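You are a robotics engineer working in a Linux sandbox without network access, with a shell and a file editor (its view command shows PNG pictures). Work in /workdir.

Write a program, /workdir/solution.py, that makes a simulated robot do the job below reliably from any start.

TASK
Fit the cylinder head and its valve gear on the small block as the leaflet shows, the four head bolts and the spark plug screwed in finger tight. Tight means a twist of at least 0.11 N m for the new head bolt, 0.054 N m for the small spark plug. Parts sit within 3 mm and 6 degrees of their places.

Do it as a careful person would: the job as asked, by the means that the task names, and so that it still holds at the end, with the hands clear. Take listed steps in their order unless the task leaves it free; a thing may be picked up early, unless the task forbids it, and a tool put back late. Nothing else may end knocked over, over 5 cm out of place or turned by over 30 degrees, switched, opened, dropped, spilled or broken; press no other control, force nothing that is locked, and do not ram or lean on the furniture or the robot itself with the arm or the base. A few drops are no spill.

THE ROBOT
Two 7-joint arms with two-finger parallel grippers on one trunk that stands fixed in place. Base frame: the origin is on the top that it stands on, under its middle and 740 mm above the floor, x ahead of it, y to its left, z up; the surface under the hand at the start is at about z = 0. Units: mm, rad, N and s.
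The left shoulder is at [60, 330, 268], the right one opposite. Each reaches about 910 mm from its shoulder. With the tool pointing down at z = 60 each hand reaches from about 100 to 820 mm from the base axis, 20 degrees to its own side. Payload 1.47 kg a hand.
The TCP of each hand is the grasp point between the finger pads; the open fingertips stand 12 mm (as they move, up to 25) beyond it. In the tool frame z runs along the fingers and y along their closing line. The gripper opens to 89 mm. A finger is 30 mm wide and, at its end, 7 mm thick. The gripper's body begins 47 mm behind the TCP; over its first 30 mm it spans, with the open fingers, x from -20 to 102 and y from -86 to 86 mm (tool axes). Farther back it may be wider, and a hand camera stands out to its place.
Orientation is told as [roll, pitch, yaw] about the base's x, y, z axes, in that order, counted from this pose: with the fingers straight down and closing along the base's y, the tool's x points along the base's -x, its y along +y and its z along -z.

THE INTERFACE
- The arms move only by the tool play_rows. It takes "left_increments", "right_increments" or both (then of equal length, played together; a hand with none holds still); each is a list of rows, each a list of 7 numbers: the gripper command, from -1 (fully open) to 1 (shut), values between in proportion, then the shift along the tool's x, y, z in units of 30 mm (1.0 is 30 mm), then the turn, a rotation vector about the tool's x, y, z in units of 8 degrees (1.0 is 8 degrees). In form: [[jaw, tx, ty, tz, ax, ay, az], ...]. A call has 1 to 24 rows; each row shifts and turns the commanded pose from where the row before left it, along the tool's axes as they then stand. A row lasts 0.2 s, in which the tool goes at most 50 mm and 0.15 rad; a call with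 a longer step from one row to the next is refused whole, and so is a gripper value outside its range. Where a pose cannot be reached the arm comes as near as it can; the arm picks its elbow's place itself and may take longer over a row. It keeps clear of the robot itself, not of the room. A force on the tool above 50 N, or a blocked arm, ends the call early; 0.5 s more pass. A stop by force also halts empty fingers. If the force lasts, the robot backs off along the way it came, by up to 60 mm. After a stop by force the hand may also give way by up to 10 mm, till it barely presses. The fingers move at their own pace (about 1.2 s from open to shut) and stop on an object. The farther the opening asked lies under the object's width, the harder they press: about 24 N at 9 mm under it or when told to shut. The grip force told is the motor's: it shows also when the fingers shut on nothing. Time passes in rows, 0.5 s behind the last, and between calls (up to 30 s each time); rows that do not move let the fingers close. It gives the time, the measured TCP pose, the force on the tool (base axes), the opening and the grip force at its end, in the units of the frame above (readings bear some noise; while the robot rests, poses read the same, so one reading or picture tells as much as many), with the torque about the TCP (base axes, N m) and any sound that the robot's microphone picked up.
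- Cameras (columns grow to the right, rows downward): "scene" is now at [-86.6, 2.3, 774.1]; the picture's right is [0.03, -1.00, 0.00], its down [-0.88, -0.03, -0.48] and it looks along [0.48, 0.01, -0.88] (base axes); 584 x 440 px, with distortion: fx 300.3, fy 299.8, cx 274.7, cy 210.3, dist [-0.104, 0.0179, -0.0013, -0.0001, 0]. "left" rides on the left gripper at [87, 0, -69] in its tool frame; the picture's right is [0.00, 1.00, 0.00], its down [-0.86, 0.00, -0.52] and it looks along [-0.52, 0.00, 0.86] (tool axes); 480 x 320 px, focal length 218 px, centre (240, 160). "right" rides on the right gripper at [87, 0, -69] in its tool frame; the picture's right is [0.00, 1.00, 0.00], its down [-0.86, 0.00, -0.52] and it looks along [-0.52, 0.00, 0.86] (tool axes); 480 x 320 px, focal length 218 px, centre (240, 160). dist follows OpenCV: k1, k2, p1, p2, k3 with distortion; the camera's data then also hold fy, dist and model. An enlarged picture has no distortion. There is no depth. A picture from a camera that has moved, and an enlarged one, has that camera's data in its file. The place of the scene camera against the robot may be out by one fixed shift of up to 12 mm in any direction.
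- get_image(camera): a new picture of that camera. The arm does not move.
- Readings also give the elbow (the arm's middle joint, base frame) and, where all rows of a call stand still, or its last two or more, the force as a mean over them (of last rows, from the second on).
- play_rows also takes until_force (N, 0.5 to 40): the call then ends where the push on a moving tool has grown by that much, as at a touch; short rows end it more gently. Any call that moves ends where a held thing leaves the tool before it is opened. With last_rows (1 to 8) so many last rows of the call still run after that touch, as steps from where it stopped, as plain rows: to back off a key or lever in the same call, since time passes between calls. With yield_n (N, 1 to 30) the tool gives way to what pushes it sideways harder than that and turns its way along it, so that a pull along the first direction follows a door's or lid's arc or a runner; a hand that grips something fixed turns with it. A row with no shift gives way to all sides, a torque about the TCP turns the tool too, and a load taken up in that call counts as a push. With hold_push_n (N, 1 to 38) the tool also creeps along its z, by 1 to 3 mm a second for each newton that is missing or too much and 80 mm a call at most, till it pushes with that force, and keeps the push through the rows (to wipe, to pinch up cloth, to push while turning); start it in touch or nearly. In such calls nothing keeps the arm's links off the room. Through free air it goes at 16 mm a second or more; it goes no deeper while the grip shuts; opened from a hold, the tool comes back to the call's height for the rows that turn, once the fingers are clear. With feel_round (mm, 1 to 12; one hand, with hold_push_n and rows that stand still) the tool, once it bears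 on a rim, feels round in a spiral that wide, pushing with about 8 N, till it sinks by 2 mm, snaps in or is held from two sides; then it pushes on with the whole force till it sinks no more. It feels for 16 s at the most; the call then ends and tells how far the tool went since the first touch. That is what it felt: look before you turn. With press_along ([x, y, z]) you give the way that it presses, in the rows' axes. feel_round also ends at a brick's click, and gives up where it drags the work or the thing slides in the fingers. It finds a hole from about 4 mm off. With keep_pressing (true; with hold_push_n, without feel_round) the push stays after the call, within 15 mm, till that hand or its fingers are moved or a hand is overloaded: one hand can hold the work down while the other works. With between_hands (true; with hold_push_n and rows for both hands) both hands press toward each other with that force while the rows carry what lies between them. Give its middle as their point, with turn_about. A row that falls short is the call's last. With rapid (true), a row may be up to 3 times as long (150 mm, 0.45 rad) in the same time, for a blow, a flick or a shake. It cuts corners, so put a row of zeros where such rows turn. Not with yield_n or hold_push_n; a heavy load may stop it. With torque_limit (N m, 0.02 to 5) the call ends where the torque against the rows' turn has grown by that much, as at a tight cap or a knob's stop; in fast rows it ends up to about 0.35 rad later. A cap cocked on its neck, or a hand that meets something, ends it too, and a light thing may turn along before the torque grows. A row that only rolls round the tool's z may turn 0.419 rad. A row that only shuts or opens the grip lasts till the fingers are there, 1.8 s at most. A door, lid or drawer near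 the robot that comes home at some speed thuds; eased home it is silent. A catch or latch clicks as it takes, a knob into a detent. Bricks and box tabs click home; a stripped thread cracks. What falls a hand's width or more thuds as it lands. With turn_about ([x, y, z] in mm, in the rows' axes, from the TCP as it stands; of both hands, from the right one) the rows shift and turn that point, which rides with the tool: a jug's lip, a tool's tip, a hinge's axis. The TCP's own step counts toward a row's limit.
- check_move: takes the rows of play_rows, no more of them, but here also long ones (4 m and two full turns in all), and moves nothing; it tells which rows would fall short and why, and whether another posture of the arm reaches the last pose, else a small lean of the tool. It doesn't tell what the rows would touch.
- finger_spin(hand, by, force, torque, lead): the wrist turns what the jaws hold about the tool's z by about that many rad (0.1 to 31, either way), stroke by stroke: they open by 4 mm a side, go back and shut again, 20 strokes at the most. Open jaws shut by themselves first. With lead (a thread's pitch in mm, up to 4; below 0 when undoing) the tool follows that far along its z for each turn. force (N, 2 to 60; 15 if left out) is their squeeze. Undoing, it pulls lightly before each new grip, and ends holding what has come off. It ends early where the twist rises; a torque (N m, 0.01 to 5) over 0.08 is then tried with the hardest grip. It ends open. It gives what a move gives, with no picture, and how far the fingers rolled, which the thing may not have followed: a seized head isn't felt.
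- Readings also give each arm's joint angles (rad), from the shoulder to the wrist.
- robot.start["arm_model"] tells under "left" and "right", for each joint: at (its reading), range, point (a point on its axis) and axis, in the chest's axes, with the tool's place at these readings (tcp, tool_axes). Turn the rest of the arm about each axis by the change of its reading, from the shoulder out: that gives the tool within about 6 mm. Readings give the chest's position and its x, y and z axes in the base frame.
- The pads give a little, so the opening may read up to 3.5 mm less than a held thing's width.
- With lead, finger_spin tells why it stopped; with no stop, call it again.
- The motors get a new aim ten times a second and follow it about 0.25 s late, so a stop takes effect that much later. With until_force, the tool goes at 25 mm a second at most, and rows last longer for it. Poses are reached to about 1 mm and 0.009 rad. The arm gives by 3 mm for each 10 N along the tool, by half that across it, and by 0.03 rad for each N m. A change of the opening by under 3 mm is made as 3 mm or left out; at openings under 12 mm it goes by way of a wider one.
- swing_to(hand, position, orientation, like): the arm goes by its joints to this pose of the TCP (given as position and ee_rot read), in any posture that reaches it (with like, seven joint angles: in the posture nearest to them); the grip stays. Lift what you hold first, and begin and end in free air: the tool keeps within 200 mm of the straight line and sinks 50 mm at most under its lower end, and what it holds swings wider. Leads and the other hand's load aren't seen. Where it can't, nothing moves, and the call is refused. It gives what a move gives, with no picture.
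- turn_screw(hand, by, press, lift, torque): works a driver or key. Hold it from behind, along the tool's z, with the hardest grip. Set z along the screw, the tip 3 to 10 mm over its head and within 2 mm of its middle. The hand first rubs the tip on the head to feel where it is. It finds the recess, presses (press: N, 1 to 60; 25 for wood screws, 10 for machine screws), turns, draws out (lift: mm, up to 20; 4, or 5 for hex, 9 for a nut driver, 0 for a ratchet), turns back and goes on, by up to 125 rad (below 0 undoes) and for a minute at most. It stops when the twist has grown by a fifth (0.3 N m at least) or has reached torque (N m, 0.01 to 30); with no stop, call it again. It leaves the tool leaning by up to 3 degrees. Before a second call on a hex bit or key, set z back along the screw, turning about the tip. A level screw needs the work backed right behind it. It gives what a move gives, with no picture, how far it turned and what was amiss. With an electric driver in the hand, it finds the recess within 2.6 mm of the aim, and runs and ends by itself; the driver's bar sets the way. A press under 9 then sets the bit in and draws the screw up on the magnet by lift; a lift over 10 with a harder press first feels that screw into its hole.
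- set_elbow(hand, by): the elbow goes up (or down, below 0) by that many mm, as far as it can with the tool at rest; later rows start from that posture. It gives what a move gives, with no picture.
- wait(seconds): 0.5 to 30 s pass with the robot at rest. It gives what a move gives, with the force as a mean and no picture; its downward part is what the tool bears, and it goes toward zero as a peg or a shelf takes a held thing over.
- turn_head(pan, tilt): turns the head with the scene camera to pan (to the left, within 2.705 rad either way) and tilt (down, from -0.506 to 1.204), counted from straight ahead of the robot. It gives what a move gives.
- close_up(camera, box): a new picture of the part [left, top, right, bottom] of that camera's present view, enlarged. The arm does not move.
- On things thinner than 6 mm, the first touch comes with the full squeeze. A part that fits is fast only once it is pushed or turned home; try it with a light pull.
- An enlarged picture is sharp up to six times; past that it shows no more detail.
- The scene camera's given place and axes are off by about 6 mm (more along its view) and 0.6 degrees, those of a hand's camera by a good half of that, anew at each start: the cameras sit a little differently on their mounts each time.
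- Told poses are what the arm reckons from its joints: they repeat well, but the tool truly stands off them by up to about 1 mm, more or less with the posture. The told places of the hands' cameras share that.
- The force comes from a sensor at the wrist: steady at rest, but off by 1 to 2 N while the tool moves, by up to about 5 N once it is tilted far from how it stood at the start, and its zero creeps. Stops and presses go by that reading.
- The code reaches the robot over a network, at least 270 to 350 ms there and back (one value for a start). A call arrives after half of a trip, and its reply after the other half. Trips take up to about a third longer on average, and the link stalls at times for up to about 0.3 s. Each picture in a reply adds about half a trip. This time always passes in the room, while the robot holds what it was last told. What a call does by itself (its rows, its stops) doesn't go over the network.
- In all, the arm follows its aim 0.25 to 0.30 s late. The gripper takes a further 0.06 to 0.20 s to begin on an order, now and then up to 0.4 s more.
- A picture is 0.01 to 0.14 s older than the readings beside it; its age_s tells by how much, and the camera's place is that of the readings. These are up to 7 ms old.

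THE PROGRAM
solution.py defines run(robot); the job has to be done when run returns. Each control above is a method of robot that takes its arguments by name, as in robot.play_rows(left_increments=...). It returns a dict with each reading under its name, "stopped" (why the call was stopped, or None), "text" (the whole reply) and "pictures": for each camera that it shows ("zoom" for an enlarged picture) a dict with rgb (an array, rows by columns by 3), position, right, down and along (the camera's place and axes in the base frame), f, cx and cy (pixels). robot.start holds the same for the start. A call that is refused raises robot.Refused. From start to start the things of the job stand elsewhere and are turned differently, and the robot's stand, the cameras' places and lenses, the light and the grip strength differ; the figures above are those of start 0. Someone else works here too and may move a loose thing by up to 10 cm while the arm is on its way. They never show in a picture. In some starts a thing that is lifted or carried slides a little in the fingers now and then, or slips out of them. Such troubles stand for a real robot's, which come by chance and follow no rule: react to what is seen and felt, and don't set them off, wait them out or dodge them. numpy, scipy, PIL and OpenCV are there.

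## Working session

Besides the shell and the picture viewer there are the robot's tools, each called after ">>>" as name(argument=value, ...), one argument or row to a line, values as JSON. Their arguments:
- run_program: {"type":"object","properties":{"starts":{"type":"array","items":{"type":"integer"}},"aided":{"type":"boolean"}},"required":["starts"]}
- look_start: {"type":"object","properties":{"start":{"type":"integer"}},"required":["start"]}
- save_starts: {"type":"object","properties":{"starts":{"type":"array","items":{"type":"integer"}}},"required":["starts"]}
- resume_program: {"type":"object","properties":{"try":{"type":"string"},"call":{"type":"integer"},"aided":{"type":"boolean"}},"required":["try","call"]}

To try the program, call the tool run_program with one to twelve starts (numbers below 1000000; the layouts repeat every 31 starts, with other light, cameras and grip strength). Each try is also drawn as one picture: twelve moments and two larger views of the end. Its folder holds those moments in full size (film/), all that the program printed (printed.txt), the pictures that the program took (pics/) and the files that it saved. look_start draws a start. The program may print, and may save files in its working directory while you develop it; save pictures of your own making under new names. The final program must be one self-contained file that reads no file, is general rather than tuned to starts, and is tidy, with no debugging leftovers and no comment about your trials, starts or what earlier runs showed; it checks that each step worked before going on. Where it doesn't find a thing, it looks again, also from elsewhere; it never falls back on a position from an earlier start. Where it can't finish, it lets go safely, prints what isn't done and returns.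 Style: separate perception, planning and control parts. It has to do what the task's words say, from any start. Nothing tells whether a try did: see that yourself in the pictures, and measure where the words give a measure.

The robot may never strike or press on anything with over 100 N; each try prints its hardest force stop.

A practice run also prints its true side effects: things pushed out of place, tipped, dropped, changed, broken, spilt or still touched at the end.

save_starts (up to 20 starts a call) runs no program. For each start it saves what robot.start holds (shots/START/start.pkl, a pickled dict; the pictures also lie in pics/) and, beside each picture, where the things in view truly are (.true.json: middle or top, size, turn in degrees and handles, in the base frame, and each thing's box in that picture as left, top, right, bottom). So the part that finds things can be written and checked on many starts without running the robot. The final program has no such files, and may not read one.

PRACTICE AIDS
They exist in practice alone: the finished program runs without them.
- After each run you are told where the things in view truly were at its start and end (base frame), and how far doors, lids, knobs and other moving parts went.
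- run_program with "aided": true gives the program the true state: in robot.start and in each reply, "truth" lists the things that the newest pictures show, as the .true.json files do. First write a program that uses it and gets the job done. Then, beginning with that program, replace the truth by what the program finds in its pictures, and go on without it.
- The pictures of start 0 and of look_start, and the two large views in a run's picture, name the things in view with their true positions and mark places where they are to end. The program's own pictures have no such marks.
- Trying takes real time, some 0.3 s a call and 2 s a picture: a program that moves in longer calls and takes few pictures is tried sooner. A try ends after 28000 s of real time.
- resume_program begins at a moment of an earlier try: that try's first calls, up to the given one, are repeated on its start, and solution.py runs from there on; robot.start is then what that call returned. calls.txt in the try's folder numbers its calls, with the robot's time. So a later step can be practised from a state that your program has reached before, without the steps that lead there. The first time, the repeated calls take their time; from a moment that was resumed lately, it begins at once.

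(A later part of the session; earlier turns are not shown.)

```bash
cd /workdir; ls src dev runs | head -150; wc -l src/*.py
```

```text
dev:
S.py
data.py
e1.py
e10.py
e11.py
e12.py
e13.py
e14.py
e2.py
e3.py
e4.py
e5.py
e6.py
e7.py
e8.py
e9.py
ed.py
fs.py
ins.py
lib0.py
lib1.py
mock.py
mont.py
off.py
slips.py
sw.py
t1.py
t10.py
t11.py
t12.py
t13.py
t14.py
t15.py
t16.py
t17.py
t18.py
t19.py
t2.py
t20.py
t21.py
t22.py
t23.py
t24.py
t25.py
t26.py
t27.py
t28.py
t29.py
t3.py
t30.py
t31.py
t32.py
t33.py
t34.py
t35.py
t36.py
t37.py
t4.py
t5.py
t6.py
t7.py
t8.py
t9.py
t9b.py
x_collect.py
x_exp.py
x_hand.py
x_log.py
x_probe.py
x_slip.py
x_study.py
x_topple.py

runs:
002_start2
003_start0
004_start0
005_start0
006_start0
007_start0
008_start0
009_start0
010_start0
011_start0
012_start0
013_start0
014_start0
015_start0
017_start12
018_start0
018_start1
019_start10
019_start11
019_start2
019_start3
019_start4
019_start5
019_start6
019_start7
019_start8
019_start9
020_start0
021_start1
021_start2
021_start3
021_start4
021_start5
021_start6
021_start7
021_start9
022_start1
022_start2
022_start3
022_start4
022_start5
022_start6
022_start7
022_start9
023_start5
024_start0
024_start1
024_start10
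024_start11
024_start12
024_start13
024_start14
024_start17
024_start18
024_start6
024_start7
024_start8
025_start0
025_start1
025_start10
025_start11
025_start12
025_start6
025_start7
025_start8
026_start1
026_start10
026_start14
026_start15
026_start16
026_start18
026_start19
026_start20
026_start3
026_start7
   105 src/a_geometry.py
    29 src/b0_robot.py
   279 src/b1_kit.py
   123 src/c1_view.py
   179 src/c2_fit.py
   157 src/c3_search.py
   155 src/c4_scene.py
   295 src/d1_plan.py
   109 src/d2_routes.py
   349 src/e_control.py
   400 src/f_job.py
  2180 total
```

```bash
cd /workdir; cat src/a_geometry.py src/b0_robot.py src/b1_kit.py src/c1_view.py
```

```text
"""Fits the cylinder head and its valve gear on the block.

The file has five parts: geometry, the kit, perception, planning, control, and the job that ties
them together. Lengths are in mm and angles in degrees unless a name says otherwise.
"""
from collections import Counter
from contextlib import suppress
from copy import copy
from dataclasses import dataclass, replace
from functools import lru_cache
from heapq import heappop, heappush
from itertools import islice, product

import cv2
import numpy as np
from scipy import ndimage
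from scipy.optimize import least_squares
from scipy.spatial.transform import Rotation


# ----------------------------------------------------------------------------------------------
# Geometry
# ----------------------------------------------------------------------------------------------

X, Y, Z = np.eye(3)
TOOL_DOWN = np.diag([-1.0, 1.0, -1.0])


def rotation(axis, angle):
    return Rotation.from_rotvec(np.radians(angle) * np.asarray(axis, float)).as_matrix()


def heading(angle):
    return np.array([np.cos(np.radians(angle)), np.sin(np.radians(angle)), 0.0])


def bearing(vector):
    return float(np.degrees(np.arctan2(vector[1], vector[0])))


def wrap(angle, period=360.0):
    return (angle + period / 2) % period - period / 2


def unit(vectors):
    return vectors / np.maximum(np.linalg.norm(vectors, axis=-1, keepdims=True), 1e-9)


def apart(a, b):
    """Level distance between two points."""
    return float(np.hypot(a[0] - b[0], a[1] - b[1]))


def off_segment(point, a, b):
    """Level distance from a point to the stretch between two others."""
    along = (b - a)[:2]
    return apart(point, a[:2] + along * np.clip((point - a)[:2] @ along / max(along @ along, 1e-9), 0, 1))


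class Pose:
    """A rigid placement: origin p and axes R (columns)."""

    def __init__(self, p=(0, 0, 0), R=None):
        self.p = np.array(p, float)
        self.R = np.eye(3) if R is None else np.array(R, float)

    @classmethod
    def level(cls, p, yaw=0.0):
        return cls(p, rotation(Z, yaw))

    @classmethod
    def tool(cls, p, yaw):
        """A tool that points straight down."""
        return cls(p, rotation(Z, yaw) @ TOOL_DOWN)

    def __call__(self, points):
        return np.asarray(points, float) @ self.R.T + self.p

    def __matmul__(self, other):
        return Pose(self(other.p), self.R @ other.R)

    def inverse(self):
        return Pose(-self.R.T @ self.p, self.R.T)

    def shifted(self, by):
        return Pose(self.p + by, self.R)

    def turned(self, axis, angle, about=None):
        about, turn = self.p if about is None else about, rotation(axis, angle)
        return Pose(about + turn @ (self.p - about), turn @ self.R)

    def turn_to(self, other):
        """Rotation vector in degrees, in the outer axes, that takes these axes to the other's."""
        return np.degrees(Rotation.from_matrix(other.R @ self.R.T).as_rotvec())

    @property
    def tilt(self):
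        """Angle between the own z and the vertical line."""
        return float(np.degrees(np.arccos(min(1.0, abs(self.R[2, 2])))))

    @property
    def yaw(self):
        """Yaw of a part, or of a tool, once its lean is taken out."""
        R = self.R @ TOOL_DOWN if self.R[2, 2] < 0 else self.R
        return bearing([R[0, 0] + R[1, 1], R[1, 0] - R[0, 1]])


# ----------------------------------------------------------------------------------------------
# What is known beforehand: the robot and the kit
# ----------------------------------------------------------------------------------------------

SIDE_SIGN = {'left': 1, 'right': -1}
SHOULDER = {side: np.array([60.0, 330.0 * sign, 0.0]) for side, sign in SIDE_SIGN.items()}
OTHER_SIDE = {'left': 'right', 'right': 'left'}
MAST = np.zeros(3)
ROBOT_FEET = [(MAST, 50.0)] + [(shoulder, 63.0) for shoulder in SHOULDER.values()]
FULL_OPENING = 88.7
HALF_FINGER = 15.0
HAND_FOCAL = 218.0
HAND_CAMERA = Pose((87, 0, -69), np.transpose([[0, 1, 0], [-0.856, 0, -0.517], [-0.517, 0, 0.856]]))


def fingertip(width):
    """How far the fingertips stand beyond the TCP at this opening; the fingers swing on 55 mm links."""
    return float(np.sqrt(55 ** 2 - (width / 2 - 8.9) ** 2) - 30.04)


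def plain_yaw(side, place):
    """The tool's yaw with the wrist in the middle of its range: the camera is on the side away from the shoulder."""
    return bearing(place - SHOULDER[side]) + 180


def wrist_twist(side, tool):
    return wrap(tool.yaw - plain_yaw(side, tool.p))


def line(a, b):
    """Rows of (point, tangent) along a straight edge."""
    a, b = np.array(a, float), np.array(b, float)
    count = max(3, int(np.linalg.norm(b - a) / 1.6))
    shares = (np.arange(count)[:, None] + 0.5) / count
    return np.stack([a + shares * (b - a), np.tile(unit(b - a), (count, 1))], 1)


def ring(centre, radius, axis=Z):
    angles = np.linspace(0, 2 * np.pi, int(np.clip(5 * radius, 24, 64)), endpoint=False)[:, None]
    outward = np.cos(angles) * np.cross(axis, Y) + np.sin(angles) * Y
    return np.stack([centre + radius * outward, np.cross(axis, outward)], 1)


def border(x, y, z, corner=0.5):
    """The sides of a level rectangle that spans these ranges, without its rounded corners."""
    return np.vstack([line((x[0] + corner, at, z), (x[1] - corner, at, z)) for at in y]
                     + [line((at, y[0] + corner, z), (at, y[1] - corner, z)) for at in x])


def hexagon(z, radius):
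    """A level hexagon with corners on the y axis."""
    corners = [radius * heading(angle) + z * Z for angle in range(30, 391, 60)]
    return np.vstack([line(a, b) for a, b in zip(corners, corners[1:])])


class Box:
    SKIN = 0.35

    def __init__(self, x, y, z):
        self.low, self.high = np.transpose([x, y, z]).astype(float)
        self.corners = np.array([(a, b, c) for a in x for b in y for c in z], float)

    def _excess(self, points):
        return np.maximum(self.low - points, points - self.high)

    def distance(self, points):
        """The mm from each point to the surface; below 0 inside."""
        excess = self._excess(points)
        return np.linalg.norm(np.maximum(excess, 0), axis=-1) + np.minimum(excess.max(-1), 0)

    def surface(self, pitch):
        steps = [np.linspace(a, b, int(np.ceil((b - a) / pitch)) + 1) for a, b in zip(self.low, self.high)]
        points = np.stack(np.meshgrid(*steps), -1).reshape(-1, 3)
        return points[Box._excess(self, points).max(1) > -1e-6]

    def span(self, starts, ways):
        """Where rays enter and leave what lies under the skin."""
        meets = (np.array([[self.low + self.SKIN], [self.high - self.SKIN]]) - starts) / (ways + 1e-9)
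        return meets.min(0).max(1), meets.max(0).min(1)

    def outline(self, eye):
        return []


class Rod(Box):
    """A cylinder along an axis, between two stations on it. A `plain` one has a smooth wall."""

    def __init__(self, radius, first, last, axis=Z, centre=(0, 0, 0), plain=True):
        self.radius, self.axis, self.plain = radius, axis, plain
        self.ends = np.array([centre + first * axis, centre + last * axis], float)
        super().__init__(*(self.ends + radius * np.outer([-1, 1], 1 - axis)).T)
        self.corners = np.vstack([ring(end, radius, axis)[::2, 0] for end in self.ends])

    def _excess(self, points):
        radial = np.linalg.norm((points - self.ends[0]) * (1 - self.axis), axis=-1) - self.radius
        return np.stack([radial, super()._excess(points) @ self.axis], -1)

    def span(self, starts, ways):
        enters, leaves = super().span(starts, ways)
        starts, ways = (starts - self.ends[0]) * (1 - self.axis), ways * (1 - self.axis)
        a, b = (ways ** 2).sum(1) + 1e-9, (starts * ways).sum(1)
        root = np.sqrt(np.maximum(b ** 2 - a * ((starts ** 2).sum(1) - (self.radius - self.SKIN) ** 2), 0))
        return np.maximum(enters, (-b - root) / a), np.minimum(leaves, (-b + root) / a)

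    def outline(self, eye):
        """The two lines along which the wall turns away from an eye."""
        across = np.cross(self.axis, unit(eye - self.ends.mean(0)))
        if not self.plain or np.linalg.norm(across) < 0.2:
            return []
        return [line(*(self.ends + side * self.radius * unit(across))) for side in (-1, 1)]


def lobe(ends, angle, heel=8.8, reach=8.4, nose=4.5):
    """The solids and the edges of a cam lobe on the x axis, its nose so many degrees from z."""
    out, sine = rotation(X, angle) @ Z, (heel - nose) / reach
    flanks = [sine * out + side * np.sqrt(1 - sine ** 2) * np.cross(X, out) for side in (-1, 1)]
    edges = []
    for centre in np.outer(ends, X):
        back, front = ring(centre, heel, X), ring(centre + reach * out, nose, X)
        edges += [back[back[:, 0] @ out < sine * heel], front[front[:, 0] @ out > reach + sine * nose]]
        edges += [line(centre + heel * flank, centre + reach * out + nose * flank) for flank in flanks]
    middle = Rod((heel + nose) / 2, *ends, X, reach / 2 * out, plain=False)
    return [Rod(heel, *ends, X), middle, Rod(nose, *ends, X, reach * out)], edges


@dataclass(eq=False)
class Kind:
    """A kind of part in its own frame, in which z is up when the part is fitted."""
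    name: str
    count: int
    material: str
    solids: list                    # its bulk, the piece that it is first known by ahead of the others
    edges: list                     # its sharp edges
    period: float = 0.0             # the turn about z that leaves it alike; 0 for any
    stand: float = 0.0              # the height of the rack that it is laid out on
    laid_out: tuple = (Pose(),)     # its usual poses over the bench
    fallen: tuple = ()              # the other poses that it can come to rest in
    under_edges: tuple = ()         # further edges, that show in those poses
    hollow: Box = None              # what is cut out of its underside

    def __post_init__(self):
        self.edges, self.all_edges = np.vstack(self.edges), np.vstack([*self.edges, *self.under_edges])
        self.corners = np.vstack([solid.corners for solid in self.solids])
        self.middle = (self.corners.min(0) + self.corners.max(0)) / 2
        self.radius = float(np.linalg.norm(self.corners - self.middle, axis=1).max())


def lying(radius, length, slope=0.0):
    """The pose of a round part on its side, with its lower end this far above the bench."""
    return Pose((0, length / 2, radius), rotation(X, 90 - slope))


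DECK = 80.0
BOLT_HOLES = [(-38, 20), (38, -20), (38, 20), (-38, -20)]
DOWEL_HOLES = [(-45, 35), (24, -35)]
BORES = [(-14, 0), (14, 0)]
PLUG_HOLE = (0, -27)
TOWER_TOPS = [(x, y) for x in ((-46.75, -29.25), (29.25, 46.75)) for y in ((-28, -8), (8, 28))]
SHAFT_STEPS = [(8, -45, -25.2), (6.5, -23.1, -16.2), (6.5, -5.8, 11.7), (6.5, 22.2, 29.1), (8, 31.3, 51.1)]
COLLARS = [(-49, -45), (-25.2, -23.1), (29.1, 31.3), (51.1, 55)]
LOBE_ANGLES = {(-16.2, -5.8): -48, (11.7, 22.2): 48}
PLATE = Box((-98, 98), (-64, 64), (0, 8))
LETTERING = Box((-24, 24), (-64, -47), (0, 24))

BLOCK = Kind(
    'block', 1, 'plate',
    [PLATE, Box((-62, 62), (-47, 47), (8, DECK))]
    + [Rod(9, 8, 16, centre=(x, y, 0), plain=False) for x in (-85, 85) for y in (-50, 50)],
    [border((-59, 59), (-44, 44), DECK, 6), ring((0, 0, DECK), 26)]
    + [ring((*at, DECK), 5.1) for at in BOLT_HOLES] + [ring((*at, DECK), 5.5) for at in DOWEL_HOLES],
    period=360)
DOWEL = Kind('dowel', 2, 'steel', [Rod(5, 0, 24)], [ring(24 * Z, 3.9), ring(Z, 5)], fallen=(lying(5, 24),))
GASKET = Kind(
    'gasket', 1, 'orange', [Box((-59, 59), (-44, 44), (0, 2))],
    [border((-59, 59), (-44, 44), 2, 6), ring(2 * Z, 26)]
    + [ring((*at, 2), 5.1) for at in BOLT_HOLES] + [ring((*at, 2), 6) for at in DOWEL_HOLES],
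    period=360, stand=6, laid_out=(Pose(14 * Z),), fallen=(Pose(),))
HEAD = Kind(
    'head', 1, 'steel',
    [Box((-59, 59), (-44, 44), (0, 20)), Box((-30, 30), (-15, 15), (19, 31))]
    + [Box(x, y, (19, 46)) for x, y in TOWER_TOPS] + [Box(x, (-9, 9), (19, 37)) for x, _ in TOWER_TOPS[::2]],
    [border((-59, 59), (-44, 44), 20, 6), ring((*PLUG_HOLE, 20), 5.4)]
    + [ring((*at, 20), 6) for at in DOWEL_HOLES] + [ring((*at, 31), 11.9) for at in BORES]
    + [ring((*at, 46), 5.1) for at in BOLT_HOLES] + [border(x, y, 46) for x, y in TOWER_TOPS],
    period=360)
SPRING = Kind('spring', 2, 'blue', [Rod(8.5, 1, 21)], [ring(21 * Z, 8.5), ring(21 * Z, 6), ring(Z, 8.5)],
              fallen=(lying(8.5, 22),))
TAPPET = Kind(
    'tappet', 2, 'steel', [Rod(11, 0, 16.5)], [ring(16.5 * Z, 10.4)], fallen=(lying(11, 16.5),),
    under_edges=(ring(0 * Z, 10.6), ring(0 * Z, 9.8), ring(15 * Z, 9.4)), hollow=Rod(10.3, -1, 15.5))
CAMSHAFT = Kind(
    'camshaft', 1, 'steel',
    [Rod(*step, X) for step in SHAFT_STEPS] + [Rod(9.7, *ends, X, plain=False) for ends in COLLARS]
    + [Rod(8.8, *ends, X, plain=False) for ends in LOBE_ANGLES] + [Rod(22.6, -55, -49, X, plain=False)],
    [ring(x * X, 22.6, X) for x in (-55, -49)] + [ring(x * X, 9.7, X) for x in np.ravel(COLLARS)[1:]]
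    + [ring(x * X, 8.8, X) for ends in LOBE_ANGLES for x in ends],
    period=360, stand=16, laid_out=(Pose(16.6 * Z, rotation(Y, 7.0)), Pose(26 * Z)))
LOBES = [Kind('lobe', 1, 'steel', *lobe(ends, angle)) for ends, angle in LOBE_ANGLES.items()]
CAP = Kind(
    'cap', 2, 'steel', [Box((-8.75, 8.75), (-28, 28), (0, 14))],
    [border((-8.75, 8.75), (-28, 28), 14), ring((0, -20, 14), 5.1), ring((0, 20, 14), 5.1)],
    period=180, fallen=(Pose(8.75 * Z, rotation(Y, 90)),),
    under_edges=(*(border((-8.75, 8.75), y, 0) for y in ((-28, -8.2), (8.2, 28))),
                 ring(-20 * Y, 5.1), ring(20 * Y, 5.1),
                 *(arc[arc[:, 0, 2] > 0] for arc in (ring(x * X, 8.2, X) for x in (-8.75, 8.75))),
                 *(line((x, y, 0), (x, y, 14)) for x in (-8.5, 8.5) for y in (-27.7, 27.7))),
    hollow=Rod(8.8, -10, 10, X))
WASHER = Kind('washer', 4, 'brass', [Rod(9, 0, 3, plain=False)], [ring(3 * Z, 9), ring(3 * Z, 5)],
              stand=10, laid_out=(Pose(14.3 * Z),), fallen=(Pose(),))
BOLT = Kind('bolt', 4, 'steel', [Rod(7, 75, 85, plain=False), Rod(9, 73, 75, plain=False), Rod(4, 0, 73)],
            [hexagon(85, 8.05), ring(74 * Z, 9), ring(0 * Z, 3.6)],
            period=60, stand=42, laid_out=(Pose(6 * Z),), fallen=(lying(4, 85, 3.9),))
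PLUG = Kind(
    'plug', 1, 'steel',
    [Rod(5.5, 48, 64), Rod(6, 32, 48), Rod(3, 64, 74), Rod(8, 24, 32, plain=False), Rod(7.3, 12, 24), Rod(4.5, 0, 12)],
    [ring(74 * Z, 2.5), ring(64 * Z, 5.3), ring(0 * Z, 4.2)],
    stand=18, laid_out=(Pose(6 * Z),), fallen=(lying(7.5, 74),))
WIDE_KINDS = (HEAD, GASKET, CAMSHAFT, CAP)
SQUAT_KINDS = (TAPPET, CAP)     # let go aslant or a little above the bench, these still fall flat
LOOSE_KINDS = (*WIDE_KINDS, TAPPET, SPRING, WASHER, BOLT, PLUG, DOWEL)


@dataclass(eq=False)
class Part:
    kind: Kind
    pose: Pose

    @property
    def middle(self):
        return self.pose(self.kind.middle)

    @property
    def corners(self):
        return self.pose(self.kind.corners)

    @property
    def period(self):
        """The turn about the vertical that leaves it alike; 0 for any."""
        return 360 if self.pose.tilt > 30 else self.kind.period

    @property
    def upright(self):
        return self.pose.R[2, 2] > 0.87

    @property
    def on_stand(self):
        return self.kind.stand > 0 and self.upright and abs(self.pose.p[2] - self.kind.laid_out[-1].p[2]) < 4

    @property
    def on_side(self):
        return self.kind is not CAMSHAFT and self.pose.tilt > 30

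    @property
    def on_block(self):
        return self.middle[2] > DECK - 15

    def outline(self, eye):
        """Points and tangents of its edges and round walls for an eye, leaving out what is sunk in its rack."""
        own_eye = self.pose.inverse()(eye)
        edges = self.kind.edges if self.upright else self.kind.all_edges
        rows = np.vstack([edges] + [row for solid in self.kind.solids for row in solid.outline(own_eye)])
        points, tangents = self.pose(rows[:, 0]), rows[:, 1] @ self.pose.R.T
        above = (points[:, 2] > self.kind.stand) | (not self.on_stand)
        return points[above], tangents[above]

    def hides(self, points, eye):
        inverse = self.pose.inverse()
        rays = inverse(points), unit(inverse(eye) - inverse(points))
        enters, leaves = np.maximum(np.swapaxes([solid.span(*rays) for solid in self.kind.solids], 0, 1), 0)
        first, last = self.kind.hollow.span(*rays) if self.kind.hollow else (np.inf, 0)
        return np.any((leaves > enters) & ((first > enters) | (last < leaves)), 0)

    def distance(self, points):
        own = self.pose.inverse()(points)
        return np.min([solid.distance(own) for solid in self.kind.solids], 0)

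    def overlaps(self, other):
        core = (self.corners + self.middle) / 2
        return min(self.distance(other.middle), other.distance(self.middle), other.distance(core).min()) < 0

    def moved(self, by):
        return Part(self.kind, by @ self.pose)


@lru_cache(maxsize=None)
def fingers(width):
    """The fingers and their links at this opening, in the tool's frame."""
    tip, half = fingertip(width), width / 2
    pieces = [(HALF_FINGER, half, half + 7, tip - 9, tip), (HALF_FINGER, half, half + 13.5, tip - 45, tip - 8),
              (17, half, half + 28, tip - 56, tip - 44), (17, half, half + 39, tip - 62, tip - 53),
              (20, 0, half + 48, -77, tip - 61)]
    solids = [Box((-x, x), sorted((sign * a, sign * b)), z) for x, a, b, *z in pieces for sign in (-1, 1)]
    return Kind('fingers', 1, '', solids, [np.zeros((0, 2, 3))])


HAND_BODY = [Box((-37, 37), (-50, 50), (-130, -65)), Box((-55, -33), (-30, 30), (-125, -80)),
             Box((37, 106), (-24, 24), (-100, -60))]
HAND_CORNERS = np.vstack([solid.surface(30) for solid in fingers(40).solids + HAND_BODY])


@lru_cache(maxsize=None)
def hand_points(width):
    """Points all over the hand at this opening, in the tool's frame."""
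    solids = fingers(width).solids
    groups = (solids[:4], 5), (solids[4:], 12), (HAND_BODY, 20)
    return np.vstack([solid.surface(pitch) for group, pitch in groups for solid in group])


# ----------------------------------------------------------------------------------------------
# Perception: pictures
# ----------------------------------------------------------------------------------------------

@dataclass
class Camera:
    """What is learnt about a hand's camera on this run."""
    mount: Pose = Pose()        # its true place, counted from its told place
    wood: np.ndarray = None     # the bench's hue as it sees it


class View:
    """An enlarged picture with its pinhole camera, and the hand that may hide some of it."""

    def __init__(self, picture, camera, hand):
        self.rgb, self.f = picture['rgb'], picture['f']
        self.centre = np.array([picture['cx'], picture['cy']]) - 0.5
        self.told = Pose(picture['position'], np.transpose([picture[k] for k in ('right', 'down', 'along')]))
        self.camera, self.hand = camera, hand
        self._fields = {}

    @property
    def eye(self):
        return self.told @ self.camera.mount

    def project(self, points):
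        eye = self.eye
        q = (np.asarray(points, float) - eye.p) @ eye.R
        return self.centre + self.f * q[..., :2] / np.maximum(q[..., 2:], 1.0)

    def scale(self, point):
        """Pixels per mm at a point."""
        eye = self.eye
        return self.f / max(1.0, float((point - eye.p) @ eye.R[:, 2]))

    def inside(self, pixels, margin=2.0):
        height, width = self.rgb.shape[:2]
        return ((pixels >= margin) & (pixels <= [width - 1 - margin, height - 1 - margin])).all(-1)

    def shows(self, point, radius=0.0):
        """Whether the ball round a point lies in the picture; with a radius below 0, whether it touches it."""
        return bool(self.inside(self.project(point), radius * self.scale(point)))

    def sample(self, image, pixels):
        pixels = np.asarray(pixels, np.float32)
        return cv2.remap(image, pixels[..., 0], pixels[..., 1], cv2.INTER_LINEAR, borderMode=cv2.BORDER_REPLICATE)

    def smooth(self, blur):
        return cv2.GaussianBlur(self.rgb.astype(np.float32), (0, 0), blur)

    def colours(self):
        """Logarithmic brightness, and the hue as red against blue and as red and blue against green."""
        red, green, blue = cv2.split(np.log(self.smooth(1.2) + 6))
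        return (red + green + blue) / 3, cv2.merge([red - blue, (red + blue) / 2 - green])

    def material(self, name):
        """The pixels that have a material's colour."""
        if name not in self._fields:
            light, hue = self.colours()
            warm, purple = cv2.split(hue - self.camera.wood.astype(np.float32))
            bench = (np.hypot(warm / 0.17, purple / 0.03) < 1) & (light > 3.4)
            rack = (warm > -0.08) & (warm < 0.45) & (purple > 0.025)
            plate = (warm < -0.48) & (light > 3)
            self._fields.update(
                {'any': np.ones_like(bench), 'not bare': ~(bench | plate)}, ground=bench | rack | plate, plate=plate,
                steel=(warm < -0.15) & (warm > -0.56) & (purple > 0),
                blue=(warm < -0.7) & (purple > 0.09),
                orange=warm > 0.25,
                brass=(purple < -0.06) & (warm > -0.25) & (light > 4.5))
        return self._fields[name]

    def edge_field(self, blur):
        """Per pixel the doubled direction of the colour's slope, of length near 1 on a clear edge."""
        blur = max(1.0, round(2 * blur) / 2)
        if blur not in self._fields:
            image = self.smooth(blur)
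            gx, gy = cv2.Sobel(image, -1, 1, 0, scale=blur / 8), cv2.Sobel(image, -1, 0, 1, scale=blur / 8)
            xx, yy, xy = (gx * gx).sum(2), (gy * gy).sum(2), (gx * gy).sum(2)
            weight = xx + yy + (0.035 * (image.mean(2) + 25)) ** 2
            self._fields[blur] = cv2.merge([(xx - yy) / weight, 2 * xy / weight]).astype(np.float16)
        return self._fields[blur].astype(np.float32)


def bench_hue(views):
    """The commonest hue of the well lit pixels."""
    hues = np.vstack([hue[::4, ::4][light[::4, ::4] > 3.8] for light, hue in (view.colours() for view in views)])
    common = np.median(hues, 0)
    for radius in (0.2, 0.1, 0.08):
        common = np.median(hues[np.linalg.norm(hues - common, axis=1) < radius], 0)
    return common


class Grid:
    """Square cells over a rectangle of the bench; arrays on it are indexed [y, x]."""

    def __init__(self, low, high, pitch):
        self.low, self.pitch = np.array(low[:2], float), pitch
        self.shape = tuple(int(count) for count in np.ceil((np.array(high[:2]) - self.low) / pitch)[::-1])

    def cells(self, points):
        return (np.asarray(points)[..., :2] - self.low) / self.pitch

    def place(self, cells):
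        return self.low + self.pitch * np.asarray(cells, float)

    def read(self, array, points):
        column, row = np.moveaxis(np.clip(self.cells(points).round().astype(int), 0, np.array(self.shape[::-1]) - 1), -1, 0)
        return array[row, column]

    def fill(self, array, points, value):
        """Paints the convex hull of the points."""
        hull = cv2.convexHull((16 * self.cells(points)).round().astype(np.int32))
        return cv2.fillConvexPoly(array, hull, float(value), shift=4)

    def flatten(self, view, image, z):
        """An image of a view as it lies on the plane at height z; 0 where the view does not reach."""
        eye = view.eye
        lens = np.array([[view.f, 0, view.centre[0]], [0, view.f, view.centre[1]], [0, 0, 1]])
        plane = np.transpose([self.pitch * X, self.pitch * Y, [*self.low, z] - eye.p])
        return cv2.warpPerspective(image.astype(np.float32), lens @ eye.R.T @ plane, self.shape[::-1],
                                   flags=cv2.INTER_LINEAR | cv2.WARP_INVERSE_MAP)
```

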